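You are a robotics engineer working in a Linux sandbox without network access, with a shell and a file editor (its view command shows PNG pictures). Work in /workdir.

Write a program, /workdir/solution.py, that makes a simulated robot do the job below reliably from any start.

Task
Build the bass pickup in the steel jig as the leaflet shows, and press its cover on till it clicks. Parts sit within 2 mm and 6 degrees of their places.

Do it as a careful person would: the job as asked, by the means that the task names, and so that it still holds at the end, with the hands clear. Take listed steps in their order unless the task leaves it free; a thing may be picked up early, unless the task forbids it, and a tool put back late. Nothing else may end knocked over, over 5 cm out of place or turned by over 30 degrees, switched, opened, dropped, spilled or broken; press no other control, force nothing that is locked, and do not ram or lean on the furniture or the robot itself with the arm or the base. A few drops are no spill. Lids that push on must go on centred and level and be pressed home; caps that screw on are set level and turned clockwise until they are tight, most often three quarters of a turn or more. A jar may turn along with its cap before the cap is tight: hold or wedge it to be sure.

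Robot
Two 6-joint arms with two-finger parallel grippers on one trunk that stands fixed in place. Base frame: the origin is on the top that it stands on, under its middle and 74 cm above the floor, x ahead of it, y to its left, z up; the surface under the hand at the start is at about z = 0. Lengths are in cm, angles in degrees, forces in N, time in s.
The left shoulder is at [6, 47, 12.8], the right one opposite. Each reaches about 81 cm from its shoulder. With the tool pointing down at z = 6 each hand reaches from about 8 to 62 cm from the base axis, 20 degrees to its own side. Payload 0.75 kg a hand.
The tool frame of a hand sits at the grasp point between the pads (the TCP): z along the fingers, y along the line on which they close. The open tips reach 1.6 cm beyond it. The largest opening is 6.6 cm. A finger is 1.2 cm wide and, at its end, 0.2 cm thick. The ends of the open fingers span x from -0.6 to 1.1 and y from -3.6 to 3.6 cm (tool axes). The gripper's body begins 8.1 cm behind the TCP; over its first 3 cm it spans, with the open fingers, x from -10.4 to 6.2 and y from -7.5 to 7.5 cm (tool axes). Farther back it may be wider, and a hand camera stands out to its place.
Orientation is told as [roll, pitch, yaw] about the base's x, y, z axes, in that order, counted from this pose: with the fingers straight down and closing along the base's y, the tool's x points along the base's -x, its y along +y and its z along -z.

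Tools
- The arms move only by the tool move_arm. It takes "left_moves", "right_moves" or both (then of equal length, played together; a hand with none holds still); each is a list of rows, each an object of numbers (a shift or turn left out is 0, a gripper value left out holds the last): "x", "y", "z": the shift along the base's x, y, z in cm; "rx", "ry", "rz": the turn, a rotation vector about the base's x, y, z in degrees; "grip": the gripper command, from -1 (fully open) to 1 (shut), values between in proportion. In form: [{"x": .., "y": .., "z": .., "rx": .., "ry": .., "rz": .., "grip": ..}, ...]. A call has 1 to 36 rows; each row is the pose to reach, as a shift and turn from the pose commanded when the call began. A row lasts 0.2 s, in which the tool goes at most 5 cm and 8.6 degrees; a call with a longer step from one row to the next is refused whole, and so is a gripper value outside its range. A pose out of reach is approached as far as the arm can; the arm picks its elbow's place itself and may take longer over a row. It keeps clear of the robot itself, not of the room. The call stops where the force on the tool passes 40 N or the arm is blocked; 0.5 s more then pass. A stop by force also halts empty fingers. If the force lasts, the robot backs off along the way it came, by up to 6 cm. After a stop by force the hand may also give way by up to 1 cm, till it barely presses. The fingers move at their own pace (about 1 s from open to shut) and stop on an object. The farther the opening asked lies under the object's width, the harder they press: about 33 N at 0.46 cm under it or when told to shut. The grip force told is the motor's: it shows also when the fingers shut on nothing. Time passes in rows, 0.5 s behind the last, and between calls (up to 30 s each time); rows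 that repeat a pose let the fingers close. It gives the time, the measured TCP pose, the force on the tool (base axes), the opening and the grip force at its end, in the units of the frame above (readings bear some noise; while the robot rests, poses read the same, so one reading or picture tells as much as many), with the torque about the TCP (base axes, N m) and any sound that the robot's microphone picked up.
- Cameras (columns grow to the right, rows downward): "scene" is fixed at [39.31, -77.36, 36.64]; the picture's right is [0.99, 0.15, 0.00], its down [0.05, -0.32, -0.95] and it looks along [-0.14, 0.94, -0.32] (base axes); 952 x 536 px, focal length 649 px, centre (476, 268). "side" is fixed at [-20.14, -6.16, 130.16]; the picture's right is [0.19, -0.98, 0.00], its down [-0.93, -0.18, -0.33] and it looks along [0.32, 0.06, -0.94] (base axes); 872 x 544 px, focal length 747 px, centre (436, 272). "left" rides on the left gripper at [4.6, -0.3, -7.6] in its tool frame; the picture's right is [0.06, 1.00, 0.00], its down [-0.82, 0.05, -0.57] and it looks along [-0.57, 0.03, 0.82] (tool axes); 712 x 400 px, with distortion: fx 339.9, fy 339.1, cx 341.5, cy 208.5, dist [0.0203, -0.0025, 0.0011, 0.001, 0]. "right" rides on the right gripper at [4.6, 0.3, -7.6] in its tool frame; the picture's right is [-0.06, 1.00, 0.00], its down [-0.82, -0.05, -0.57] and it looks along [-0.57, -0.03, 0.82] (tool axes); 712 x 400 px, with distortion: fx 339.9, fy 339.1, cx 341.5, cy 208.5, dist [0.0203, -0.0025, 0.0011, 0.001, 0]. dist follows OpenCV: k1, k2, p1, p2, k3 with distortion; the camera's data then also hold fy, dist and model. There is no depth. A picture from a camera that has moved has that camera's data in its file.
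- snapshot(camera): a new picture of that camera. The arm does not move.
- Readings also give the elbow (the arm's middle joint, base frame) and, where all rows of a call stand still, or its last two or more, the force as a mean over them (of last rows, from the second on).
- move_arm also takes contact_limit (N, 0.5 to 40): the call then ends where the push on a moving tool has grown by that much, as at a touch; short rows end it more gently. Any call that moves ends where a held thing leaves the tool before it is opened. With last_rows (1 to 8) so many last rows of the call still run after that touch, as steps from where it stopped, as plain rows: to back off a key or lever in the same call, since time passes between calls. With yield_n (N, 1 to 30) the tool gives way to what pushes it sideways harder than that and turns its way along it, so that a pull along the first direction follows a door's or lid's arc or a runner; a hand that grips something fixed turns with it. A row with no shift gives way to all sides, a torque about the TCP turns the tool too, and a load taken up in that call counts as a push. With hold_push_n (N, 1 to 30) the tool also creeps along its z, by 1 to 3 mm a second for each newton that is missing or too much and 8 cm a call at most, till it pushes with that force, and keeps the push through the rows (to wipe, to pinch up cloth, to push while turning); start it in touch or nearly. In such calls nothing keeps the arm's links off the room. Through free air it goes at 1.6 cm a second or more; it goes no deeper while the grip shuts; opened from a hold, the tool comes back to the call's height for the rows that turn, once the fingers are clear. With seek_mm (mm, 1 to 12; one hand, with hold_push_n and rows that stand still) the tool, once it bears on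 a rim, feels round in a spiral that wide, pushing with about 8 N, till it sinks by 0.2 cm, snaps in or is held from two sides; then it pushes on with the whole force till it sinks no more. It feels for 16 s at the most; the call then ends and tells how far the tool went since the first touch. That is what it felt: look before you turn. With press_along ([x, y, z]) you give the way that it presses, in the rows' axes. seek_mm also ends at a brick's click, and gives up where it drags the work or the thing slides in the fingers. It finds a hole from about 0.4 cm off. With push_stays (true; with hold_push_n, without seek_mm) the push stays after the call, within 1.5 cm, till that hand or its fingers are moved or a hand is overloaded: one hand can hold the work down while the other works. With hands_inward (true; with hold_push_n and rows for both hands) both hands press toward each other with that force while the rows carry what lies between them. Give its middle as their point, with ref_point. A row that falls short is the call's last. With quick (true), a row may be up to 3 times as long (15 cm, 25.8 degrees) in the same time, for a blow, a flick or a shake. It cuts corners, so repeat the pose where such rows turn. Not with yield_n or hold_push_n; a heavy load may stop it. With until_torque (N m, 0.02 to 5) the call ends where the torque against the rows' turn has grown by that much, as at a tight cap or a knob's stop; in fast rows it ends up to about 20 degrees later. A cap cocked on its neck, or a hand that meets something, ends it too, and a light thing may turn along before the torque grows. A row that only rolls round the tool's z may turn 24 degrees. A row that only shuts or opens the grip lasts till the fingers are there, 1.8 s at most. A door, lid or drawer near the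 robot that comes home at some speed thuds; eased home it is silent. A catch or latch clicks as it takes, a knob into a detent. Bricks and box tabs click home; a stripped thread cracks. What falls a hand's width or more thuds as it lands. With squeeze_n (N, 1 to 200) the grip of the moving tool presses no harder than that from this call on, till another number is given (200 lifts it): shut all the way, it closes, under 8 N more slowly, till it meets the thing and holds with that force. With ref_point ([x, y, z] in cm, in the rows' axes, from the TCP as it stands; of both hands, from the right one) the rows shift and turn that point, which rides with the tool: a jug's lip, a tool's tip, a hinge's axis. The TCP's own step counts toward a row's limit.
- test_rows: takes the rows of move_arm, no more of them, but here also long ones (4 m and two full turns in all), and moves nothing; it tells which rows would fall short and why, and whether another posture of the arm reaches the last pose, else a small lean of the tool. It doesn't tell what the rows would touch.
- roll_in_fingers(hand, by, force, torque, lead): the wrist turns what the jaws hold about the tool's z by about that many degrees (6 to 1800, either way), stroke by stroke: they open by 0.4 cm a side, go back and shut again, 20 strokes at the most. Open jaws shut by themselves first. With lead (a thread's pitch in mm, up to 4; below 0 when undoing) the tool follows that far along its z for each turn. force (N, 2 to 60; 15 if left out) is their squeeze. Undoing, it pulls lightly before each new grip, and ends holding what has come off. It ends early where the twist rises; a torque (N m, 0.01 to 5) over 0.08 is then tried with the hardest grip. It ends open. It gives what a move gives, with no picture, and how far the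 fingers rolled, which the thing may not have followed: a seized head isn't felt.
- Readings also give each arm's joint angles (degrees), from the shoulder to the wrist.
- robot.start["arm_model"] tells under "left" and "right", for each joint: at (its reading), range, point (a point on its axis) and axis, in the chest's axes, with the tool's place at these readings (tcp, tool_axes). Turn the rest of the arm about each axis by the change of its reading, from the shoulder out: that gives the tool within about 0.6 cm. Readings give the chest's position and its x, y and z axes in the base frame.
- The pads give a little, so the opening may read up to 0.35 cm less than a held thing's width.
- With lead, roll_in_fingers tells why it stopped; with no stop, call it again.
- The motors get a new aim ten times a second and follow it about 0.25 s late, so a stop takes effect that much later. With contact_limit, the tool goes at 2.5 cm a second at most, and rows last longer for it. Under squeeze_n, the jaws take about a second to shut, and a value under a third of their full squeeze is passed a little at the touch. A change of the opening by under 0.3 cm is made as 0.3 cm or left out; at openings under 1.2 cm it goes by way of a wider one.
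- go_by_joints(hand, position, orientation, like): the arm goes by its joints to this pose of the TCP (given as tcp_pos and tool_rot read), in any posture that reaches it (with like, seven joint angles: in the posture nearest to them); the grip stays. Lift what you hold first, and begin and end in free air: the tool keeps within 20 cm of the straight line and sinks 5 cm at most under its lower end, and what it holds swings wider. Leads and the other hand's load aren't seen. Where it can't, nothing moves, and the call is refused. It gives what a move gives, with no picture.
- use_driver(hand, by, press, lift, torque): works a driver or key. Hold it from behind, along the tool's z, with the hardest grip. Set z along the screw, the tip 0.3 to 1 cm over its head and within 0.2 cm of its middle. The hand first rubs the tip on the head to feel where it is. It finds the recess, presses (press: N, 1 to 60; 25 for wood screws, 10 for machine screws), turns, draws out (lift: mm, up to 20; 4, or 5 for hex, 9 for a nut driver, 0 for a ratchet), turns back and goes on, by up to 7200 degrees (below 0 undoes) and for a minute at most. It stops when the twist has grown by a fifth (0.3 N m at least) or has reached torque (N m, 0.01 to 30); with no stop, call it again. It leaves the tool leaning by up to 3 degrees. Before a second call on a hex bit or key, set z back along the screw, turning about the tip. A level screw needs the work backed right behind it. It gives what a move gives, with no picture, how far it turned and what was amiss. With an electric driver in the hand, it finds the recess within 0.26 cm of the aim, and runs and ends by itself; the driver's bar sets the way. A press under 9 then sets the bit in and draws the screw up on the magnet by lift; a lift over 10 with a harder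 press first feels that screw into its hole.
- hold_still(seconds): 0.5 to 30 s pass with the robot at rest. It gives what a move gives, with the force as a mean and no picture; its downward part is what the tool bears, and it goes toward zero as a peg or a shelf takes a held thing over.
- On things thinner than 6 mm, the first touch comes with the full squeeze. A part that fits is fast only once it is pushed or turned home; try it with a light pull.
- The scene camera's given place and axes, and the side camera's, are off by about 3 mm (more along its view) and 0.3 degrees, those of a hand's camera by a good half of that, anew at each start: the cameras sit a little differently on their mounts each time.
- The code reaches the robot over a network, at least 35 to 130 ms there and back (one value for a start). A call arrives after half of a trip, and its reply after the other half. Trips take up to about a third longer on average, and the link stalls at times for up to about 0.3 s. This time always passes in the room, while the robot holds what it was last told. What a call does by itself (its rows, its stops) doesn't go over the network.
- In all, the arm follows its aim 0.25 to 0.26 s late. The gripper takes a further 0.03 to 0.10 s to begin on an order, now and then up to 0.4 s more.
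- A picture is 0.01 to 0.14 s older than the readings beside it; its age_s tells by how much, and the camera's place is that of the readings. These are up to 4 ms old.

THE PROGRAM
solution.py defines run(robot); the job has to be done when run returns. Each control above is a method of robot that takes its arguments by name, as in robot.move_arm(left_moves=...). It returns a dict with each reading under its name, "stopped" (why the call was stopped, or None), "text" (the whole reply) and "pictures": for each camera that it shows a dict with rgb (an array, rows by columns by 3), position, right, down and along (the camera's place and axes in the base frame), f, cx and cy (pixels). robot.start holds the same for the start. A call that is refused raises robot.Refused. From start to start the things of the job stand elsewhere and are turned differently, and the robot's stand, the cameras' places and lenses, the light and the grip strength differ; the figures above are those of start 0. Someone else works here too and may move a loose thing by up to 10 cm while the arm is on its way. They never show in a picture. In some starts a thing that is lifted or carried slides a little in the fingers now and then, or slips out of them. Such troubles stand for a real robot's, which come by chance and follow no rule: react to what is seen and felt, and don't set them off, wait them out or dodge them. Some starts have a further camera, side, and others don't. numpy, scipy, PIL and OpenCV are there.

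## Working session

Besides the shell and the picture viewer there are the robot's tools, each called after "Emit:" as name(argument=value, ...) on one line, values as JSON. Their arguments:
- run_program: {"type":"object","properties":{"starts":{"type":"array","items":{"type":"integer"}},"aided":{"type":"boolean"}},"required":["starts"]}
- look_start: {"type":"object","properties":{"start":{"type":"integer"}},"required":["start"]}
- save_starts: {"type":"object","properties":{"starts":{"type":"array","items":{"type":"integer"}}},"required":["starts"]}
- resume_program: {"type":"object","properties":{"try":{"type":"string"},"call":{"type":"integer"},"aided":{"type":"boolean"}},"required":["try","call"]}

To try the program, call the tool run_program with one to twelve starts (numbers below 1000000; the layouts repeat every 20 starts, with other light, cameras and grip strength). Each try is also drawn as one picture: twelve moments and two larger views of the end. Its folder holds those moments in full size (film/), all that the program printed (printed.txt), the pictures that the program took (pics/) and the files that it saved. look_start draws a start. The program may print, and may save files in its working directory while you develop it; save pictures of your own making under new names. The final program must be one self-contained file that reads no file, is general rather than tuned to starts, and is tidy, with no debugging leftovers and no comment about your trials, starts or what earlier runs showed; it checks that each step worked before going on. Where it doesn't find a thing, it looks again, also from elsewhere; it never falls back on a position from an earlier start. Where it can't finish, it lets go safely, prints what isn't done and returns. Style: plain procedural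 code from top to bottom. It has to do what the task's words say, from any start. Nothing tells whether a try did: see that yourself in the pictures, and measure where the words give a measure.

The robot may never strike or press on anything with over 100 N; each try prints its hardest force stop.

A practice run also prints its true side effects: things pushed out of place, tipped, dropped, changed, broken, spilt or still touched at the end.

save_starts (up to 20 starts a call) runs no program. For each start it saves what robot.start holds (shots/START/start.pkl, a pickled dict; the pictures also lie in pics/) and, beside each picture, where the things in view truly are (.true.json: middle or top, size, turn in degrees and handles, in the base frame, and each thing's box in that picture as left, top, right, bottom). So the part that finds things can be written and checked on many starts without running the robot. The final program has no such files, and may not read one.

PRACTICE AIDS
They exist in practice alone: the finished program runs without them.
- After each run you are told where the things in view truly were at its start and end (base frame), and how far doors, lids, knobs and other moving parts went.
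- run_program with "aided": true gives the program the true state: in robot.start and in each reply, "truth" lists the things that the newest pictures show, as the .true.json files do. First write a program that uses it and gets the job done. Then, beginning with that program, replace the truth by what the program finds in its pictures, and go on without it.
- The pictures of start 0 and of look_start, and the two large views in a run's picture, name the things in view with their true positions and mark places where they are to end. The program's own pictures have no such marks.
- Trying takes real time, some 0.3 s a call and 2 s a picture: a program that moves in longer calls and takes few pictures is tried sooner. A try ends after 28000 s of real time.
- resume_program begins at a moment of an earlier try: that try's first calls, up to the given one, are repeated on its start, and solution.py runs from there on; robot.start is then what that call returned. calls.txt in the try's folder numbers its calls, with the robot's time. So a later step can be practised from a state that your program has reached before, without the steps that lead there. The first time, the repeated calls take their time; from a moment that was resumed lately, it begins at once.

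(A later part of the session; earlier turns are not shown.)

Emit:
run_program(starts=[20,21,22,24,25,30,31,32,34,35,37,38], aided=true)

```text
start 20: the program ran to its end; ended at 837 s after 439 calls; force stops 0; side effects: none; picture: runs/033_start20/film.png
truly, at the start (base frame, cm): base plate middle [40.8, 23.5, 1.8], turned -90.0 degrees; ferrite bar middle [22.2, 23.5, 2.0], turned -90.0 degrees; wound coil middle [37.5, 13.8, 1.2], turned 6.0 degrees; ferrite bar middle [26.8, 23.5, 2.0], turned -90.0 degrees; wound coil middle [22.9, 32.6, 1.5], turned -70.0 degrees; pole piece middle [41.0, -21.9, 1.8], turned 163.0 degrees; pole piece middle [17.4, -20.8, 0.9], turned 127.0 degrees; pole piece middle [16.8, -24.7, 0.9], turned 5.0 degrees; pole piece middle [18.6, -32.4, 0.9], turned 89.0 degrees; pole piece middle [42.5, -15.5, 1.8], turned -98.0 degrees; pole piece middle [35.4, -20.3, 1.8], turned 56.0 degrees; pole piece middle [34.4, -25.7, 1.8], turned -50.0 degrees; pole piece middle [34.0, -13.7, 1.8], turned -93.0 degrees; pickup cover middle [42.7, -8.5, 2.0], turned -91.0 degrees; steel pickup jig middle [30.0, 3.0, 1.0], turned -90.0 degrees; coil board middle [32.0, 23.5, 0.8], turned -90.0 degrees
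truly, at the end (base frame, cm): base plate middle [30.0, 3.0, 2.6], turned 90.0 degrees; ferrite bar middle [31.2, 3.0, 2.4], turned -90.0 degrees; wound coil middle [31.2, 2.9, 3.4], turned 90.0 degrees; ferrite bar middle [28.8, 3.0, 2.4], turned -90.0 degrees; wound coil middle [28.9, 3.0, 3.5], turned -90.0 degrees; pole piece middle [28.9, 3.9, 3.7], turned 72.0 degrees; pole piece middle [31.1, 3.8, 3.7], turned 30.0 degrees; pole piece middle [31.1, 5.6, 3.7], turned -87.0 degrees; pole piece middle [31.2, 2.0, 3.7], turned -48.0 degrees; pole piece middle [31.1, 0.2, 3.7], turned 95.0 degrees; pole piece middle [28.9, 5.6, 3.7], turned -32.0 degrees; pole piece middle [28.9, 2.1, 3.7], turned -148.0 degrees; pole piece middle [28.9, 0.3, 3.7], turned 178.0 degrees; pickup cover middle [30.0, 3.0, 3.2], turned -90.0 degrees; coil board middle [32.0, 23.5, 0.8], turned -90.0 degrees; pole board middle [32.8, -17.5, 0.7], turned -90.0 degrees
The pickup is built and its cover has clicked home.
end t 836.9 real 1072 built 14 calls 439 pics 133

start 21: the program ran to its end; ended at 859 s after 442 calls; force stops 0; side effects: none; picture: runs/033_start21/film.png
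truly, at the start (base frame, cm): base plate middle [35.4, 33.1, 1.8], turned 113.0 degrees; ferrite bar middle [17.9, 28.8, 2.0], turned -95.0 degrees; wound coil middle [26.7, 20.9, 1.6], turned 157.0 degrees; ferrite bar middle [22.5, 28.4, 2.0], turned -95.0 degrees; wound coil middle [23.3, 36.8, 1.6], turned -26.0 degrees; pole piece middle [19.9, -8.0, 1.8], turned -95.0 degrees; pole piece middle [11.1, -21.6, 0.9], turned 111.0 degrees; pole piece middle [19.6, -24.3, 0.9], turned -69.0 degrees; pole piece middle [19.4, -10.5, 1.8], turned -78.0 degrees; pole piece middle [27.4, -19.3, 1.8], turned 25.0 degrees; pole piece middle [26.8, -7.2, 1.8], turned 146.0 degrees; pole piece middle [21.8, -20.4, 1.8], turned 143.0 degrees; pole piece middle [36.0, -4.6, 1.8], turned -51.0 degrees; pickup cover middle [38.5, -20.1, 1.9], turned -34.0 degrees; pole board middle [27.0, -12.5, 0.7], turned -90.0 degrees; steel pickup jig middle [25.0, 8.0, 1.0], turned -90.0 degrees
truly, at the end (base frame, cm): base plate middle [25.0, 8.0, 2.6], turned -90.0 degrees; ferrite bar middle [26.1, 8.0, 2.4], turned 90.0 degrees; wound coil middle [26.2, 8.0, 3.5], turned 90.0 degrees; ferrite bar middle [23.9, 7.9, 2.4], turned -90.0 degrees; wound coil middle [23.9, 7.9, 3.5], turned 90.0 degrees; pole piece middle [26.2, 5.3, 3.7], turned -179.0 degrees; pole piece middle [26.2, 10.7, 3.7], turned 32.0 degrees; pole piece middle [26.2, 7.1, 3.7], turned -154.0 degrees; pole piece middle [23.9, 10.6, 3.7], turned 98.0 degrees; pole piece middle [23.9, 5.2, 3.7], turned -60.0 degrees; pole piece middle [23.9, 7.1, 3.7], turned 55.0 degrees; pole piece middle [23.9, 8.8, 3.7], turned 57.0 degrees; pole piece middle [26.2, 8.9, 3.7], turned -174.0 degrees; pickup cover middle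 [25.0, 8.0, 3.2], turned 90.0 degrees; coil board middle [27.7, 28.0, 0.8], turned -95.0 degrees; pole board middle [27.0, -12.5, 0.7], turned -90.0 degrees
The pickup is built and its cover has clicked home.
end t 858.8 real 1109 built 14 calls 442 pics 127

start 22: the program ran to its end; ended at 905 s after 465 calls; force stops 0; side effects: none; picture: runs/033_start22/film.png
truly, at the start (base frame, cm): base plate middle [37.6, 14.1, 1.5], turned 1.0 degrees; ferrite bar middle [22.2, 23.5, 2.0], turned -90.0 degrees; wound coil middle [44.4, 22.5, 1.6], turned -75.0 degrees; ferrite bar middle [26.8, 23.5, 2.0], turned -90.0 degrees; wound coil middle [35.0, 23.5, 1.6], turned -90.0 degrees; pole piece middle [26.4, -21.9, 1.8], turned -25.0 degrees; pole piece middle [13.4, -27.4, 0.9], turned 78.0 degrees; pole piece middle [20.5, -22.3, 1.8], turned -22.0 degrees; pole piece middle [20.3, -17.8, 1.8], turned 35.0 degrees; pole piece middle [34.8, -10.0, 1.8], turned -155.0 degrees; pole piece middle [37.2, -15.7, 1.8], turned -21.0 degrees; pole piece middle [43.2, -14.2, 1.8], turned -79.0 degrees; pole piece middle [33.5, -24.0, 1.8], turned -131.0 degrees; pickup cover middle [41.0, -23.4, 2.1], turned -140.0 degrees; steel pickup jig middle [30.0, 3.0, 1.0], turned -90.0 degrees; pole board middle [32.0, -17.5, 0.7], turned -90.0 degrees
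truly, at the end (base frame, cm): base plate middle [30.0, 3.0, 2.6], turned -90.0 degrees; ferrite bar middle [28.9, 3.0, 2.4], turned -90.0 degrees; wound coil middle [31.2, 3.1, 3.5], turned -90.0 degrees; ferrite bar middle [31.2, 3.0, 2.4], turned -90.0 degrees; wound coil middle [28.9, 3.1, 3.5], turned -90.0 degrees; pole piece middle [28.9, 4.0, 3.7], turned -119.0 degrees; pole piece middle [31.2, 5.8, 3.7], turned -20.0 degrees; pole piece middle [31.2, 4.0, 3.7], turned -119.0 degrees; pole piece middle [31.1, 2.2, 3.7], turned -57.0 degrees; pole piece middle [28.9, 0.3, 3.7], turned 157.0 degrees; pole piece middle [28.9, 2.1, 3.7], turned -119.0 degrees; pole piece middle [28.8, 5.7, 3.7], turned 121.0 degrees; pole piece middle [31.2, 0.4, 3.7], turned 22.0 degrees; pickup cover middle [30.0, 3.0, 3.2], turned -90.0 degrees; coil board middle [32.0, 23.5, 0.8], turned -90.0 degrees; pole board middle [32.0, -17.5, 0.7], turned -90.0 degrees
the left arm was stopped: stopped in row 12 (left hand): the held thing left the tool; the commanded pose is now the measured one
The pickup is built and its cover has clicked home.
end t 905.3 real 1170 built 14 calls 465 pics 140

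start 24: the program ran to its end; ended at 971 s after 493 calls; force stops 0; side effects: none; picture: runs/033_start24/film.png
truly, at the start (base frame, cm): base plate middle [26.0, 31.9, 1.8], turned 1.0 degrees; ferrite bar middle [12.2, 23.5, 2.0], turned -90.0 degrees; wound coil middle [28.9, 14.3, 1.3], turned 17.0 degrees; ferrite bar middle [16.8, 23.5, 2.0], turned -90.0 degrees; wound coil middle [25.0, 23.5, 1.6], turned -90.0 degrees; pole piece middle [17.4, -22.2, 1.8], turned 129.0 degrees; pole piece middle [8.6, -28.6, 0.9], turned 4.0 degrees; pole piece middle [4.4, -22.1, 0.9], turned 33.0 degrees; pole piece middle [11.6, -17.0, 1.8], turned -178.0 degrees; pole piece middle [21.6, -14.4, 1.8], turned -82.0 degrees; pole piece middle [28.3, -8.1, 0.5], turned 175.0 degrees; pole piece middle [22.9, -9.6, 1.8], turned -105.0 degrees; pole piece middle [35.2, -21.2, 0.9], turned -64.0 degrees; pickup cover middle [24.6, -20.0, 2.1], turned 1.0 degrees; leaflet middle [46.5, 4.2, 13.3], turned -91.0 degrees; pole board middle [20.4, -17.1, 0.7], turned -95.0 degrees
truly, at the end (base frame, cm): base plate middle [20.0, 3.0, 2.6], turned -90.0 degrees; ferrite bar middle [18.8, 3.0, 2.4], turned -90.0 degrees; wound coil middle [21.2, 3.1, 3.5], turned -90.0 degrees; ferrite bar middle [21.2, 3.0, 2.4], turned 90.0 degrees; wound coil middle [18.9, 3.1, 3.5], turned 90.0 degrees; pole piece middle [21.1, 4.0, 3.7], turned 32.0 degrees; pole piece middle [18.9, 4.0, 3.7], turned 91.0 degrees; pole piece middle [18.9, 2.2, 3.7], turned -60.0 degrees; pole piece middle [21.1, 5.8, 3.7], turned -90.0 degrees; pole piece middle [18.9, 0.4, 3.7], turned -151.0 degrees; pole piece middle [21.1, 2.2, 3.7], turned -83.0 degrees; pickup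 cover middle [20.0, 3.0, 3.2], turned 90.0 degrees; coil board middle [22.0, 23.5, 0.8], turned -90.0 degrees; pole board middle [20.4, -17.1, 0.7], turned -95.0 degrees; steel pickup jig middle [20.0, 3.0, 1.0], turned -90.0 degrees
The pickup is built and its cover has clicked home.
end t 971.0 real 1265 built 14 calls 493 pics 144

start 25: the program ran to its end; ended at 885 s after 460 calls; force stops 0; side effects: none; picture: runs/033_start25/film.png
truly, at the start (base frame, cm): base plate middle [43.4, 25.0, 1.8], turned 34.0 degrees; ferrite bar middle [22.2, 18.5, 2.0], turned -90.0 degrees; wound coil middle [26.3, 11.1, 1.6], turned 150.0 degrees; ferrite bar middle [26.8, 18.5, 2.0], turned -90.0 degrees; wound coil middle [38.1, 13.3, 1.6], turned 95.0 degrees; pole piece middle [25.8, -31.7, 0.9], turned -94.0 degrees; pole piece middle [24.3, -29.0, 1.8], turned 68.0 degrees; pole piece middle [16.2, -30.3, 0.9], turned -176.0 degrees; pole piece middle [23.6, -35.3, 0.9], turned -5.0 degrees; pole piece middle [26.3, -13.0, 0.9], turned -123.0 degrees; pole piece middle [32.8, -17.7, 1.8], turned 81.0 degrees; pole piece middle [33.5, -14.8, 1.8], turned 43.0 degrees; pole piece middle [31.4, -21.7, 1.8], turned -137.0 degrees; pickup cover middle [41.0, -27.8, 2.1], turned 0.0 degrees; pole board middle [32.0, -22.5, 0.7], turned -90.0 degrees; coil board middle [32.0, 18.5, 0.8], turned -90.0 degrees
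truly, at the end (base frame, cm): base plate middle [30.0, -2.0, 2.6], turned 90.0 degrees; ferrite bar middle [28.9, -2.0, 2.4], turned -90.0 degrees; wound coil middle [31.2, -1.9, 3.5], turned -90.0 degrees; ferrite bar middle [31.2, -1.9, 2.4], turned -90.0 degrees; wound coil middle [28.9, -1.9, 3.5], turned -90.0 degrees; pole piece middle [31.2, -2.8, 3.7], turned -117.0 degrees; pole piece middle [28.9, 0.8, 3.7], turned -27.0 degrees; pole piece middle [31.2, -1.0, 3.7], turned 31.0 degrees; pole piece middle [31.2, -4.6, 3.7], turned 87.0 degrees; pole piece middle [28.9, -2.8, 3.7], turned 58.0 degrees; pole piece middle [31.2, 0.8, 3.7], turned -3.0 degrees; pole piece middle [28.9, -1.0, 3.7], turned 130.0 degrees; pole piece middle [28.9, -4.6, 3.7], turned -51.0 degrees; pickup cover middle [30.0, -2.0, 3.2], turned 90.0 degrees; pole board middle [32.0, -22.5, 0.7], turned -90.0 degrees; coil board middle [32.0, 18.5, 0.8], turned -90.0 degrees
the pole is not where it was
The pickup is built and its cover has clicked home.
end t 885.1 real 1220 built 14 calls 460 pics 144

start 30: the program ran to its end; ended at 948 s after 478 calls; force stops 0; side effects: none; picture: runs/033_start30/film.png
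truly, at the start (base frame, cm): base plate middle [47.8, 26.9, 1.8], turned -91.0 degrees; ferrite bar middle [27.6, 27.3, 2.0], turned -91.0 degrees; wound coil middle [26.9, 37.4, 1.3], turned 63.0 degrees; ferrite bar middle [32.2, 27.2, 2.0], turned -91.0 degrees; wound coil middle [37.6, 22.1, 1.6], turned 74.0 degrees; pole piece middle [25.2, -2.7, 0.5], turned 6.0 degrees; pole piece middle [18.4, -25.2, 0.9], turned 6.0 degrees; pole piece middle [25.4, -26.6, 0.9], turned -155.0 degrees; pole piece middle [21.9, -23.1, 0.9], turned -47.0 degrees; pole piece middle [35.5, -21.1, 0.5], turned 0.0 degrees; pole piece middle [37.5, -17.1, 1.8], turned -67.0 degrees; pole piece middle [49.5, -15.6, 1.8], turned -11.0 degrees; pole piece middle [41.5, -17.0, 1.8], turned 40.0 degrees; pickup cover middle [42.0, -7.0, 2.1], turned -141.0 degrees; steel pickup jig middle [35.0, 8.0, 1.0], turned -90.0 degrees; pole board middle [37.8, -10.9, 0.7], turned -84.0 degrees
truly, at the end (base frame, cm): base plate middle [35.0, 8.0, 2.6], turned 90.0 degrees; ferrite bar middle [33.9, 8.0, 2.4], turned -90.0 degrees; wound coil middle [33.9, 8.1, 3.5], turned -90.0 degrees; ferrite bar middle [36.2, 8.0, 2.4], turned -90.0 degrees; wound coil middle [36.1, 8.0, 3.5], turned 90.0 degrees; pole piece middle [36.1, 10.7, 3.7], turned 2.0 degrees; pole piece middle [36.2, 5.3, 3.7], turned -87.0 degrees; pole piece middle [36.2, 7.1, 3.7], turned 101.0 degrees; pole piece middle [33.9, 10.8, 3.7], turned -141.0 degrees; pole piece middle [36.2, 8.9, 3.7], turned -29.0 degrees; pole piece middle [33.9, 8.9, 3.7], turned -151.0 degrees; pole piece middle [33.9, 7.1, 3.7], turned 143.0 degrees; pole piece middle [33.9, 5.3, 3.7], turned -51.0 degrees; pickup cover middle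 [35.0, 8.0, 3.2], turned -90.0 degrees; coil board middle [37.4, 27.2, 0.8], turned -91.0 degrees; pole board middle [37.8, -10.9, 0.7], turned -84.0 degrees
the pole is not where it was
The pickup is built and its cover has clicked home.
end t 948.1 real 1201 built 14 calls 478 pics 140

start 31: the program ran to its end; ended at 876 s after 447 calls; force stops 0; side effects: none; picture: runs/033_start31/film.png
truly, at the start (base frame, cm): base plate middle [25.8, 15.2, 1.8], turned 6.0 degrees; ferrite bar middle [22.2, 23.5, 2.0], turned -90.0 degrees; wound coil middle [29.7, 32.9, 1.3], turned -12.0 degrees; ferrite bar middle [26.8, 23.5, 2.0], turned -90.0 degrees; wound coil middle [18.8, 32.8, 1.2], turned -179.0 degrees; pole piece middle [31.1, -18.6, 1.8], turned 1.0 degrees; pole piece middle [16.7, -20.1, 0.9], turned -165.0 degrees; pole piece middle [23.3, -28.6, 0.9], turned -73.0 degrees; pole piece middle [14.7, -23.7, 0.9], turned -45.0 degrees; pole piece middle [30.6, -10.9, 1.8], turned 134.0 degrees; pole piece middle [34.8, -26.8, 0.9], turned -127.0 degrees; pole piece middle [24.5, -11.2, 1.8], turned -75.0 degrees; pole piece middle [27.1, -8.2, 0.9], turned 127.0 degrees; pickup cover middle [41.2, -12.3, 2.1], turned -167.0 degrees; pole board middle [32.0, -17.5, 0.7], turned -90.0 degrees; coil board middle [32.0, 23.5, 0.8], turned -90.0 degrees
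truly, at the end (base frame, cm): base plate middle [30.0, 3.0, 2.6], turned -90.0 degrees; ferrite bar middle [28.8, 3.0, 2.4], turned -90.0 degrees; wound coil middle [31.2, 3.1, 3.5], turned 90.0 degrees; ferrite bar middle [31.2, 3.0, 2.4], turned 90.0 degrees; wound coil middle [28.9, 3.0, 3.5], turned -90.0 degrees; pole piece middle [28.9, 5.7, 3.7], turned -91.0 degrees; pole piece middle [31.1, 4.0, 3.7], turned 104.0 degrees; pole piece middle [31.1, 2.2, 3.7], turned -153.0 degrees; pole piece middle [31.2, 5.8, 3.7], turned -137.0 degrees; pole piece middle [28.8, 0.3, 3.7], turned 136.0 degrees; pole piece middle [31.1, 0.3, 3.7], turned -122.0 degrees; pole piece middle [28.9, 3.9, 3.7], turned -76.0 degrees; pole piece middle [28.9, 2.1, 3.7], turned 120.0 degrees; pickup cover middle [30.0, 3.0, 3.2], turned -90.0 degrees; coil board middle [32.0, 23.5, 0.8], turned -90.0 degrees; pole board middle [32.0, -17.5, 0.7], turned -90.0 degrees
The pickup is built and its cover has clicked home.
end t 876.0 real 1142 built 14 calls 447 pics 137

start 32: the program ran to its end; ended at 1041 s after 547 calls; force stops 0; side effects: none; picture: runs/033_start32/film.png
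truly, at the start (base frame, cm): base plate middle [18.4, 31.9, 1.6], turned -5.0 degrees; ferrite bar middle [17.9, 22.6, 2.0], turned -95.0 degrees; wound coil middle [31.0, 21.1, 1.6], turned 141.0 degrees; ferrite bar middle [22.5, 22.2, 2.0], turned -95.0 degrees; wound coil middle [38.6, 30.5, 1.3], turned 42.0 degrees; pole piece middle [40.6, -10.6, 0.9], turned -70.0 degrees; pole piece middle [15.1, -15.8, 1.8], turned 57.0 degrees; pole piece middle [13.3, -20.2, 0.9], turned -124.0 degrees; pole piece middle [10.1, -18.0, 0.9], turned -134.0 degrees; pole piece middle [22.1, -8.0, 0.5], turned 60.0 degrees; pole piece middle [38.0, -27.2, 0.9], turned -78.0 degrees; pole piece middle [29.0, -23.6, 1.8], turned -145.0 degrees; pole piece middle [13.4, -7.8, 0.5], turned 88.0 degrees; pickup cover middle [34.9, -15.4, 2.1], turned -99.0 degrees; leaflet middle [52.5, 3.0, 13.3], turned -90.0 degrees; steel pickup jig middle [25.0, 3.0, 1.0], turned -90.0 degrees
truly, at the end (base frame, cm): base plate middle [25.0, 3.0, 2.6], turned 90.0 degrees; ferrite bar middle [26.2, 3.0, 2.4], turned 90.0 degrees; wound coil middle [23.9, 3.1, 3.5], turned -90.0 degrees; ferrite bar middle [23.9, 3.0, 2.4], turned -90.0 degrees; wound coil middle [26.2, 3.1, 3.5], turned 90.0 degrees; pole piece middle [26.2, 2.1, 3.7], turned 28.0 degrees; pole piece middle [23.9, 0.3, 3.7], turned 150.0 degrees; pole piece middle [23.9, 2.1, 3.7], turned 148.0 degrees; pole piece middle [23.9, 4.0, 3.7], turned 137.0 degrees; pole piece middle [26.2, 5.8, 3.7], turned -91.0 degrees; pole piece middle [26.2, 0.3, 3.7], turned -79.0 degrees; pole piece middle [23.9, 5.7, 3.7], turned 119.0 degrees; pole piece middle [26.2, 4.0, 3.7], turned 165.0 degrees; pickup cover middle [25.0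, 3.0, 3.2], turned -90.0 degrees; coil board middle [27.7, 21.7, 0.8], turned -95.0 degrees; pole board middle [27.0, -17.6, 0.7], turned -90.0 degrees
the bar sits badly
The pickup is built and its cover has clicked home.
end t 1040.8 real 1292 built 14 calls 547 pics 153

start 34: the program ran to its end; ended at 1132 s after 603 calls; force stops 0; side effects: none; picture: runs/033_start34/film.png
truly, at the start (base frame, cm): base plate middle [43.1, 34.3, 1.8], turned -78.0 degrees; ferrite bar middle [22.2, 33.5, 2.0], turned -90.0 degrees; wound coil middle [30.2, 33.5, 1.6], turned -90.0 degrees; ferrite bar middle [26.8, 33.5, 2.0], turned -90.0 degrees; wound coil middle [31.0, 43.0, 1.3], turned -167.0 degrees; pole piece middle [28.6, -11.0, 1.8], turned -98.0 degrees; pole piece middle [14.1, -10.8, 0.9], turned 102.0 degrees; pole piece middle [19.8, -19.0, 0.9], turned 77.0 degrees; pole piece middle [24.4, -9.6, 1.8], turned -117.0 degrees; pole piece middle [28.1, -15.2, 1.8], turned 33.0 degrees; pole piece middle [18.4, 1.8, 0.9], turned -89.0 degrees; pole piece middle [37.3, 0.9, 1.8], turned -110.0 degrees; pole piece middle [33.5, -1.2, 1.8], turned -4.0 degrees; pickup cover middle [35.0, -12.6, 2.1], turned -68.0 degrees; pole board middle [32.0, -7.5, 0.7], turned -90.0 degrees; steel pickup jig middle [30.0, 13.0, 1.0], turned -90.0 degrees
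truly, at the end (base frame, cm): base plate middle [30.0, 13.0, 2.6], turned -90.0 degrees; ferrite bar middle [28.9, 12.9, 2.4], turned 90.0 degrees; wound coil middle [28.9, 12.9, 3.5], turned -90.0 degrees; ferrite bar middle [31.2, 12.9, 2.4], turned -90.0 degrees; wound coil middle [31.2, 12.9, 3.5], turned -90.0 degrees; pole piece middle [28.7, 10.5, 4.5], turned 177.0 degrees; pole piece middle [28.8, 16.0, 4.5], turned 97.0 degrees; pole piece middle [31.2, 13.8, 3.7], turned -121.0 degrees; pole piece middle [28.7, 14.1, 4.5], turned 34.0 degrees; pole piece middle [31.5, 15.0, 5.0], turned 2.0 degrees; pole piece middle [31.2, 10.2, 3.7], turned -63.0 degrees; pole piece middle [31.2, 12.0, 3.7], turned -28.0 degrees; pickup cover middle [35.0, -12.6, 2.1], turned -68.0 degrees; coil board middle [32.0, 33.5, 0.8], turned -90.0 degrees; steel pickup jig middle [30.0, 13.0, 1.0], turned -90.0 degrees; pole board middle [32.0, -7.5, 0.7], turned -90.0 degrees
the pole is not where it was
the pole does not show in its seat
Not done: pole 8, cover 1, pressing the cover home.
end t 1132.0 real 1396 built 12 calls 603 pics 215

start 35: the program ran to its end; ended at 332 s after 172 calls; force stops 0; side effects: bp magnet0 is still touched; picture: runs/033_start35/film.png
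truly, at the start (base frame, cm): base plate middle [35.6, 19.5, 1.7], turned -178.0 degrees; ferrite bar middle [17.2, 28.5, 2.0], turned -90.0 degrees; wound coil middle [36.1, 33.2, 1.6], turned 107.0 degrees; ferrite bar middle [21.8, 28.5, 2.0], turned -90.0 degrees; wound coil middle [30.0, 28.5, 1.6], turned -90.0 degrees; pole piece middle [33.2, -21.8, 0.9], turned -102.0 degrees; pole piece middle [17.1, -26.5, 0.9], turned -83.0 degrees; pole piece middle [12.4, -24.7, 0.9], turned 170.0 degrees; pole piece middle [13.2, -14.6, 0.5], turned -94.0 degrees; pole piece middle [38.6, -10.0, 1.8], turned 34.0 degrees; pole piece middle [23.0, -20.7, 1.8], turned -18.0 degrees; pole piece middle [26.8, -18.6, 1.8], turned -30.0 degrees; pole piece middle [14.6, -5.2, 1.8], turned 166.0 degrees; pickup cover middle [33.0, -12.5, 2.1], turned -90.0 degrees; pole board middle [27.0, -12.5, 0.7], turned -90.0 degrees; coil board middle [27.0, 28.5, 0.8], turned -90.0 degrees
truly, at the end (base frame, cm): base plate middle [25.0, 8.1, 2.6], turned 90.0 degrees; ferrite bar middle [26.2, 8.5, 2.8], turned -90.0 degrees; wound coil middle [36.1, 33.2, 1.6], turned 106.0 degrees; ferrite bar middle [23.8, 8.1, 2.4], turned -90.0 degrees; wound coil middle [30.0, 28.5, 1.6], turned -90.0 degrees; pole piece middle [33.2, -21.8, 0.9], turned -102.0 degrees; pole piece middle [17.1, -26.5, 0.9], turned -83.0 degrees; pole piece middle [12.4, -24.7, 0.9], turned 170.0 degrees; pole piece middle [13.2, -14.6, 0.5], turned -94.0 degrees; pole piece middle [38.6, -10.0, 1.8], turned 34.0 degrees; pole piece middle [23.0, -20.7, 1.8], turned -18.0 degrees; pole piece middle [26.8, -18.6, 1.8], turned -30.0 degrees; pole piece middle [14.6, -5.2, 1.8], turned 166.0 degrees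; pickup cover middle [33.0, -12.5, 2.1], turned -90.0 degrees; steel pickup jig middle [25.0, 8.1, 1.0], turned -90.0 degrees; coil board middle [27.0, 28.5, 0.8], turned -90.0 degrees
the bar sits badly
the bar is held so that the fingers have no room
there is no room to put the bar down
there is no room to put the bar down
there is no room to put the bar down
there is no room to put the bar down
there is no room to put the bar down
there is no room to put the bar down
there is no room to put the bar down
there is no room to put the bar down
there is no room to put the bar down
there is no room to put the bar down
there is no room to put the bar down
there is no room to put the bar down
there is no room to put the bar down
there is no room to put the bar down
Not done: bar 2, coil 1, coil 2, pole 1, pole 2, pole 3, pole 4, pole 5, pole 6, pole 7, pole 8, cover 1, pressing the cover home.
end t 331.9 real 453 built 2 calls 172 pics 55

start 37: the program ran to its end; ended at 924 s after 467 calls; force stops 0; side effects: none; picture: runs/033_start37/film.png
truly, at the start (base frame, cm): base plate middle [30.4, 28.3, 1.8], turned 95.0 degrees; ferrite bar middle [12.2, 23.5, 2.0], turned -90.0 degrees; wound coil middle [18.1, 31.9, 1.6], turned -173.0 degrees; ferrite bar middle [16.8, 23.5, 2.0], turned -90.0 degrees; wound coil middle [32.3, 15.4, 1.6], turned 41.0 degrees; pole piece middle [21.2, -17.9, 1.8], turned 80.0 degrees; pole piece middle [7.6, -32.4, 0.9], turned -136.0 degrees; pole piece middle [14.4, -30.0, 0.9], turned -173.0 degrees; pole piece middle [15.2, -20.0, 1.8], turned -50.0 degrees; pole piece middle [20.6, -8.0, 0.5], turned -1.0 degrees; pole piece middle [22.9, -23.4, 1.8], turned -163.0 degrees; pole piece middle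 [30.8, -19.9, 1.8], turned -25.0 degrees; pole piece middle [8.5, -14.1, 0.9], turned -36.0 degrees; pickup cover middle [28.6, -12.6, 2.1], turned 150.0 degrees; leaflet middle [47.5, 3.0, 13.3], turned -90.0 degrees; pole board middle [22.0, -17.5, 0.7], turned -90.0 degrees
truly, at the end (base frame, cm): base plate middle [20.0, 3.0, 2.6], turned 90.0 degrees; ferrite bar middle [21.1, 3.0, 2.4], turned -90.0 degrees; wound coil middle [18.9, 3.0, 3.5], turned -90.0 degrees; ferrite bar middle [18.8, 3.0, 2.4], turned 90.0 degrees; wound coil middle [21.1, 3.0, 3.5], turned -90.0 degrees; pole piece middle [18.9, 2.1, 3.7], turned 11.0 degrees; pole piece middle [21.1, 3.9, 3.7], turned 62.0 degrees; pole piece middle [21.1, 0.3, 3.7], turned -144.0 degrees; pole piece middle [18.9, 5.7, 3.7], turned -126.0 degrees; pole piece middle [21.1, 5.7, 3.7], turned -1.0 degrees; pole piece middle [18.9, 0.3, 3.7], turned 150.0 degrees; pole piece middle [18.9, 3.9, 3.7], turned -164.0 degrees; pole piece middle [21.1, 2.1, 3.7], turned -120.0 degrees; pickup cover middle [20.0, 3.0, 3.2], turned 90.0 degrees; coil board middle [22.0, 23.5, 0.8], turned -90.0 degrees; pole board middle [22.0, -17.5, 0.7], turned -90.0 degrees
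The pickup is built and its cover has clicked home.
end t 924.0 real 1205 built 14 calls 467 pics 133

start 38: the program ran to its end; ended at 777 s after 392 calls; force stops 0; side effects: none; picture: runs/033_start38/film.png
truly, at the start (base frame, cm): base plate middle [38.2, 9.4, 1.7], turned -77.0 degrees; ferrite bar middle [17.2, 18.5, 2.0], turned -90.0 degrees; wound coil middle [16.7, 10.6, 1.6], turned -180.0 degrees; ferrite bar middle [21.8, 18.5, 2.0], turned -90.0 degrees; wound coil middle [30.2, 13.3, 1.6], turned -87.0 degrees; pole piece middle [21.6, -21.3, 1.8], turned 27.0 degrees; pole piece middle [10.7, -22.9, 0.9], turned 118.0 degrees; pole piece middle [16.0, -30.7, 1.8], turned -25.0 degrees; pole piece middle [11.7, -34.4, 0.9], turned 121.0 degrees; pole piece middle [40.3, -13.7, 0.9], turned 179.0 degrees; pole piece middle [35.4, -29.9, 1.8], turned 1.0 degrees; pole piece middle [37.8, -18.9, 1.8], turned 19.0 degrees; pole piece middle [26.6, -16.0, 1.8], turned -50.0 degrees; pickup cover middle [28.6, -23.4, 2.1], turned 7.0 degrees; leaflet middle [52.5, -2.0, 13.3], turned -90.0 degrees; steel pickup jig middle [25.0, -2.0, 1.0], turned -90.0 degrees
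truly, at the end (base frame, cm): base plate middle [25.0, -2.0, 2.6], turned -90.0 degrees; ferrite bar middle [26.2, -1.9, 2.4], turned -90.0 degrees; wound coil middle [26.2, -1.9, 3.5], turned -90.0 degrees; ferrite bar middle [23.9, -2.0, 2.4], turned -90.0 degrees; wound coil middle [23.9, -2.0, 3.5], turned -90.0 degrees; pole piece middle [23.9, -4.7, 3.7], turned -33.0 degrees; pole piece middle [23.9, 0.7, 3.7], turned -152.0 degrees; pole piece middle [23.9, -1.1, 3.7], turned 2.0 degrees; pole piece middle [26.2, -4.6, 3.7], turned 148.0 degrees; pole piece middle [26.2, -1.0, 3.7], turned 73.0 degrees; pole piece middle [26.3, 0.8, 3.7], turned -89.0 degrees; pole piece middle [26.2, -2.8, 3.7], turned 51.0 degrees; pole piece middle [23.9, -2.9, 3.7], turned 40.0 degrees; pickup cover middle [25.0, -2.0, 3.2], turned 90.0 degrees; pole board middle [26.9, -22.5, 0.7], turned -90.0 degrees; coil board middle [27.0, 18.5, 0.8], turned -90.0 degrees
The pickup is built and its cover has clicked home.
end t 776.6 real 987 built 14 calls 392 pics 119
```

```bash
cd /workdir; cat > lf.sh <<'EOF'
#!/bin/bash
# lf.sh RUN START FROM_T TO_T
awk -v a=$3 -v b=$4 '$1>=a && $1<=b' runs/$(printf %03d $1)_start$2/log.txt | grep -v "lift" | sed 's/off \[[^]]*\]//; s/  */ /g; s/est-true/e-t/' | cut -c1-${W:-175}
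EOF
chmod +x lf.sh; ./lf.sh 33 35 195 335 | head -70
```

```text
 200 #95 v31 settle mm [ 0.4 -0.3 0.5] [ 0. 0.1 -0.3]
 201 #96 v31 picked left w 1.09 pinch [0.03 0. 0.39] axis [-0. 0. -1.] q [ 47. -8. 140. 1. 50. 141.]
 206 #98 v32 held mm [-0.1 0. -0.1] deg [-0.2 -0.3 0.2] sh 1.00/40 pinch [ 0.05 -0. 0.4 ] w 1.09
 206 #98 v32 aim side 0.21 h 1.32 work [ 0.1 -0.2 0.4] sh 0.95/95 | e-t [ 0.6 -0. 0.1] tilt 0/0 F [2.0, -3.5, -0.8]
 211 #101 v32 settle mm [ 0.6 -0.7 -0.1] [-0.3 -0. 0. ]
 211 #102 v33 held mm [-0.1 0. 0.2] deg [ 0.2 0.3 -0.1] sh 1.00/40 pinch [ 0.05 -0. 0.38] w 1.09
 211 #102 v33 aim side 0.12 h 0.73 work [-0.2 -0.2 0.7] sh 0.94/101 | e-t [ 0.6 -0. 0.1] tilt 0/0 F [-2.5, 4.8, -1.9]
 214 #104 v33 settle mm [-0.2 -0.1 0.1] [ 0.5 0.1 -0. ]
 214 #105 v34 held mm [-0.1 0. 0.3] deg [ 0.1 0.4 -0. ] sh 1.00/40 pinch [ 0.06 -0.01 0.35] w 1.09
 214 #105 v34 aim side 0.03 h 0.75 work [-0. -0.3 0.8] sh 0.98/65 | e-t [ 0.6 -0. 0.1] tilt 1/0 F [2.0, -1.2, 0.2]
 217 #107 v35 held mm [-0.1 0. 0.3] deg [-0.2 0.4 -0.2] sh 0.98/40 pinch [ 0.07 -0.01 0.32] w 1.09
 217 #107 v35 aim side 0.05 h 0.25 work [-0. -0.2 1. ] sh 0.97/65 | e-t [0.5 0.1 0.2] tilt 0/0 F [-1.9, 2.6, -1.6]
 217 #107 v35 lowered 0.2466206848091499
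 223 #111 v36 seated bar mm [-0. -0.1 -0. ] deg [0.1 0.1 0.1] sh 0.99/214 | e-t [0.6 0. 0. ] tilt 0/0
 223 #111 v36 PART bar 1
 234 #115 v37 again 0.06 bar [17.87 28.62 1.97] sh 0.96/54 | e-t [ 0.7 0.1 -0. ] tilt 0/0
 239 #117 v38 again 0.03 bar [17.88 28.62 2. ] sh 0.94/54 | e-t [0.7 0.1 0. ] tilt 0/0
 245 #120 v38 settle mm [-0.4 0.5 0.1] [0.3 0. 0.2]
 247 #121 v38 picked left w 1.09 pinch [0.05 0. 0.43] axis [ 0.01 0. -1. ] q [ 57. -12. 144. 1. 50. -31.]
 252 #123 v39 held mm [-0.1 -0.1 0.6] deg [-0.1 0.7 0.1] sh 0.99/39 pinch [0.06 0. 0.37] w 1.09
 252 #123 v39 aim side 0.12 h 1.35 work [ 0.1 -0.1 1. ] sh 0.95/91 | e-t [0.6 0. 0.2] tilt 1/0 F [1.3, -2.3, 0.6]
 257 #126 v39 settle mm [1. 0.2 0.6] [-0.3 -0.3 0.1]
 257 #127 v40 held mm [ 0.1 0.1 -0.2] deg [-0.1 -0.3 -0.2] sh 0.92/39 pinch [ 0.05 -0. 0.39] w 1.09
 257 #127 v40 aim side 0.10 h 0.64 work [0.6 0. 1.1] sh 0.92/97 | e-t [0.5 0.1 0.1] tilt 0/0 F [-4.3, 8.0, -3.7]
 261 #129 v40 settle mm [-0. -0.7 -0.2] [-0.3 -0.2 -0. ]
 261 #130 v41 held mm [-0. -0.1 0.1] deg [0. 0.1 0.2] sh 0.87/39 pinch [0.05 0. 0.38] w 1.09
 261 #130 v41 aim side 0.07 h 0.74 work [0.7 0. 1.3] sh 0.91/98 | e-t [0.6 0. 0.1] tilt 0/0 F [4.3, -6.5, 2.4]
 264 #132 v42 held mm [ 0.1 0. -0.3] deg [-0.3 -0.6 -0.3] sh 0.95/39 pinch [ 0.05 -0. 0.41] w 1.09
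 264 #132 v42 aim side 0.04 h 0.11 work [0.8 0. 1.1] sh 0.90/105 | e-t [0.6 0.1 0.1] tilt 1/0 F [1.3, 0.4, -0.4]
 264 #132 v42 lowered 0.1051739664166238
 270 #136 v43 seated bar mm [ 1.7 -0. 4.8] deg [-0.4 -5.7 0.1] sh 1.00/54 | e-t [0.6 0.1 0.5] tilt 6/0
 270 #136 v43 TROUBLE in inspect the bar sits badly
 270 #136 v43 PART bar 1
 281 #140 v44 again 0.34 bar [26.72 7.91 2.63] sh 1.00/53 | e-t [ 0.6 -0.1 0.2] tilt 4/0
 286 #142 v45 again 0.17 bar [26.71 7.75 2.55] sh 0.94/54 | e-t [ 0.6 -0.2 0.2] tilt 9/0
 294 #146 v45 settle mm [-0.2 -0.3 0.2] [ 0.3 0. -0.1]
 295 #147 v45 picked left w 1.09 pinch [0.03 0. 0.47] axis [-0.14 0. -0.99] q [ 62. 23. 95. -0. 64. 155.]
 299 #149 v46 held mm [-0.5 0.1 1.7] deg [0.2 7.5 0.4] sh 0.90/40 pinch [ 0.04 -0.01 0.3 ] w 1.09
 299 #149 v46 aim side 0.26 h 1.87 work [0.4 0.2 0.4] sh 0.76/160 | e-t [ 0.6 -0.2 0.3] tilt 8/9 F [2.8, -4.5, 2.3]
 305 #152 v46 settle mm [-0.6 0.3 -0.7] [-0.2 0.1 0.1]
 305 #153 v47 held mm [ 0. -0.1 -0.2] deg [ 0.5 -0.8 0.2] sh 0.88/34 pinch [0.04 0. 0.32] w 1.09
 305 #153 v47 aim side 0.08 h 0.73 work [ 0.6 -0.2 0.8] sh 0.90/99 | e-t [ 0.6 -0.2 0.3] tilt 1/2 F [-0.8, 1.2, 0.1]
 308 #155 v48 held mm [-0.7 -0.2 1.4] deg [ 0.6 1.3 -0.3] sh 0.95/39 pinch [0.11 0.03 0.19] w 1.09
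 308 #155 v48 aim side 0.28 h 0.59 work [ 0.2 -0.4 1. ] sh 0.86/101 | e-t [ 0.6 -0.3 0.5] tilt 2/2 F [0.9, -4.3, 0.3]
 310 #156 v48 settle mm [-0.3 2.5 0.1] [0.4 0.1 0.1]
 313 #158 v49 held mm [-0. -0. 0.5] deg [ 0.1 1.3 -0.1] sh 0.97/38 pinch [0.11 0.03 0.14] w 1.09
 313 #158 v49 aim side 0.29 h 0.43 work [ 0.1 -0.1 1.1] sh 0.85/144 | e-t [ 0.6 -0.3 0.6] tilt 2/1 F [0.3, -1.3, -0.5]
 315 #159 v49 settle mm [ 0.3 2. -0.9] [0.4 0.2 0.1]
 315 #160 v50 held mm [-0.4 0.5 -2. ] deg [ 0.2 -7.1 0.3] sh 0.98/40 pinch [ 0.19 -0.02 0.32] w 1.09
 315 #160 v50 aim side 0.34 h 0.26 work [0.5 0.1 1.6] sh 0.91/99 | e-t [ 0.6 -0.4 0.3] tilt 7/0 F [-3.0, 3.5, -3.2]
 318 #161 v50 lowered None
 318 #162 v51 held mm [-0.5 0.1 0.5] deg [-0.3 -0.8 0.1] sh 0.88/34 pinch [ 0.25 -0.03 0.26] w 1.09
 318 #162 v51 aim side 0.14 h 1.03 work [0.3 0.2 1. ] sh 0.86/135 | e-t [ 0.6 -0.4 0.3] tilt 8/1 F [-1.8, 3.1, -1.8]
 323 #165 v51 settle mm [-1.1 0.2 -0.1] [0.4 0.4 0. ]
 323 #166 v52 held mm [-0.3 0.1 2.6] deg [-0. -2.2 -0.2] sh 0.89/35 pinch [ 0.27 -0.04 -0.01] w 1.09
 323 #166 v52 aim side 0.13 h 1.04 work [0.6 0. 0.8] sh 0.79/155 | e-t [ 0.5 -0.5 0.6] tilt 2/3 F [4.8, -7.2, 3.4]
 329 #169 v52 settle mm [ 0.5 0.9 -2. ] [ 0.3 -0. -0.2]
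 329 #170 v53 held mm [0.4 0.1 1.3] deg [-0.5 -1.3 -0.2] sh 0.94/35 pinch [ 0.23 -0.04 -0.15] w 1.09
 329 #170 v53 aim side 0.06 h 1.04 work [0.5 0.2 1. ] sh 0.91/112 | e-t [ 0.6 -0.4 0.8] tilt 1/1 F [-1.9, 1.1, -2.0]
 332 #171 v53 settle mm [ 0.1 0.5 -1.9] [0.1 0.2 0.1]
 332 #172 v54 held mm [0.3 0. 0.6] deg [-0.1 -0.8 0. ] sh 0.97/34 pinch [ 0.2 -0.04 -0.21] w 1.09
 332 #172 v54 aim side 0.04 h 1.02 work [ 0.6 -0.1 0.6] sh 0.94/112 | e-t [ 0.5 -0.4 0.7] tilt 1/0 F [-0.1, -2.7, 1.2]
 332 #172 v54 TROUBLE in release_height the bar is held so that the fingers have no room
 332 #172 v54 TROUBLE in clear_place there is no room to put the bar down
 332 #172 v54 TROUBLE in clear_place there is no room to put the bar down
 332 #172 v54 TROUBLE in clear_place there is no room to put the bar down
 332 #172 v54 TROUBLE in clear_place there is no room to put the bar down
 332 #172 v54 TROUBLE in clear_place there is no room to put the bar down
 332 #172 v54 TROUBLE in clear_place there is no room to put the bar down
 332 #172 v54 TROUBLE in clear_place there is no room to put the bar down
```

```bash
cd /workdir; grep -n "PART\|TROUBLE\|hole\|review\|seated\|REPLY" runs/033_start34/log.txt | sed 's/  */ /g' | cut -c1-140 | head -70
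```

```text
2: 142 #75 v29 PART plate 0
26: 213 #104 v38 seated plate mm [ 0.4 0.1 -0.4] deg [-0.2 -0.7 -0. ] sh 1.00/79 | est-true [-0.2 0.1 0. ] tilt 1/0
27: 213 #104 v38 PART bar 0
51: 271 #135 v47 seated bar mm [-0.3 -0.1 -0.1] deg [-0.7 -0.1 0.3] sh 0.93/213 | est-true [-0.2 -0. 0. ] tilt 1/0
52: 271 #135 v47 PART bar 1
67: 307 #153 v53 seated bar mm [-0.1 0.3 -0.4] deg [ 0.3 -0.1 0.1] sh 0.88/284 | est-true [-0.2 0. -0. ] tilt 0/0
68: 307 #153 v53 PART coil 0
83: 343 #172 v59 seated coil mm [-0.4 -0.1 0.6] deg [0.1 1. 0.2] sh 0.92/224 | est-true [-0.3 -0. 0.1] tilt 1/0
84: 343 #172 v59 PART coil 1
102: 386 #192 v66 seated coil mm [-0.1 0.8 -0.2] deg [0.7 0.1 0.1] sh 0.95/161 | est-true [-0.2 -0. 0. ] tilt 1/0
103: 386 #192 v66 PART pole 0
107: 404 #200 v70 TROUBLE in approach the pole is not where it was
108: 404 #200 v70 PART pole 0
151: 503 #262 v90 hole [-2.7 1.18] True
152: 503 #262 v90 PART pole 1
181: 596 #311 v103 hole [-0.9 1.18] True
182: 596 #311 v103 PART pole 2
197: 642 #335 v110 hole [0.9 1.18] True
198: 642 #335 v110 PART pole 3
211: 688 #358 v116 hole [2.7 1.18] True
212: 688 #358 v116 PART pole 4
225: 731 #380 v122 hole [-2.7 -1.18] True
226: 731 #380 v122 PART pole 5
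241: 776 #404 v129 hole [-0.9 -1.18] True
242: 776 #404 v129 PART pole 6
255: 820 #427 v135 hole [ 0.9 -1.18] True
256: 820 #427 v135 PART pole 7
269: 867 #449 v141 hole [ 2.7 -1.18] False
270: 873 #452 v142 hole [-2.7 1.18] True
271: 873 #452 v142 hole [-0.9 1.18] True
272: 873 #452 v142 hole [0.9 1.18] True
273: 873 #452 v142 hole [2.7 1.18] True
274: 873 #452 v142 hole [-2.7 -1.18] True
275: 873 #452 v142 hole [-0.9 -1.18] True
276: 873 #452 v142 hole [ 0.9 -1.18] True
277: 873 #452 v142 hole [ 2.7 -1.18] False
278: 873 #452 v142 reviewed pole [0, 1, 2, 3, 4, 5, 6]
280: 883 #456 v144 TROUBLE in inspect the pole does not show in its seat
281: 883 #456 v144 PART pole 7
```

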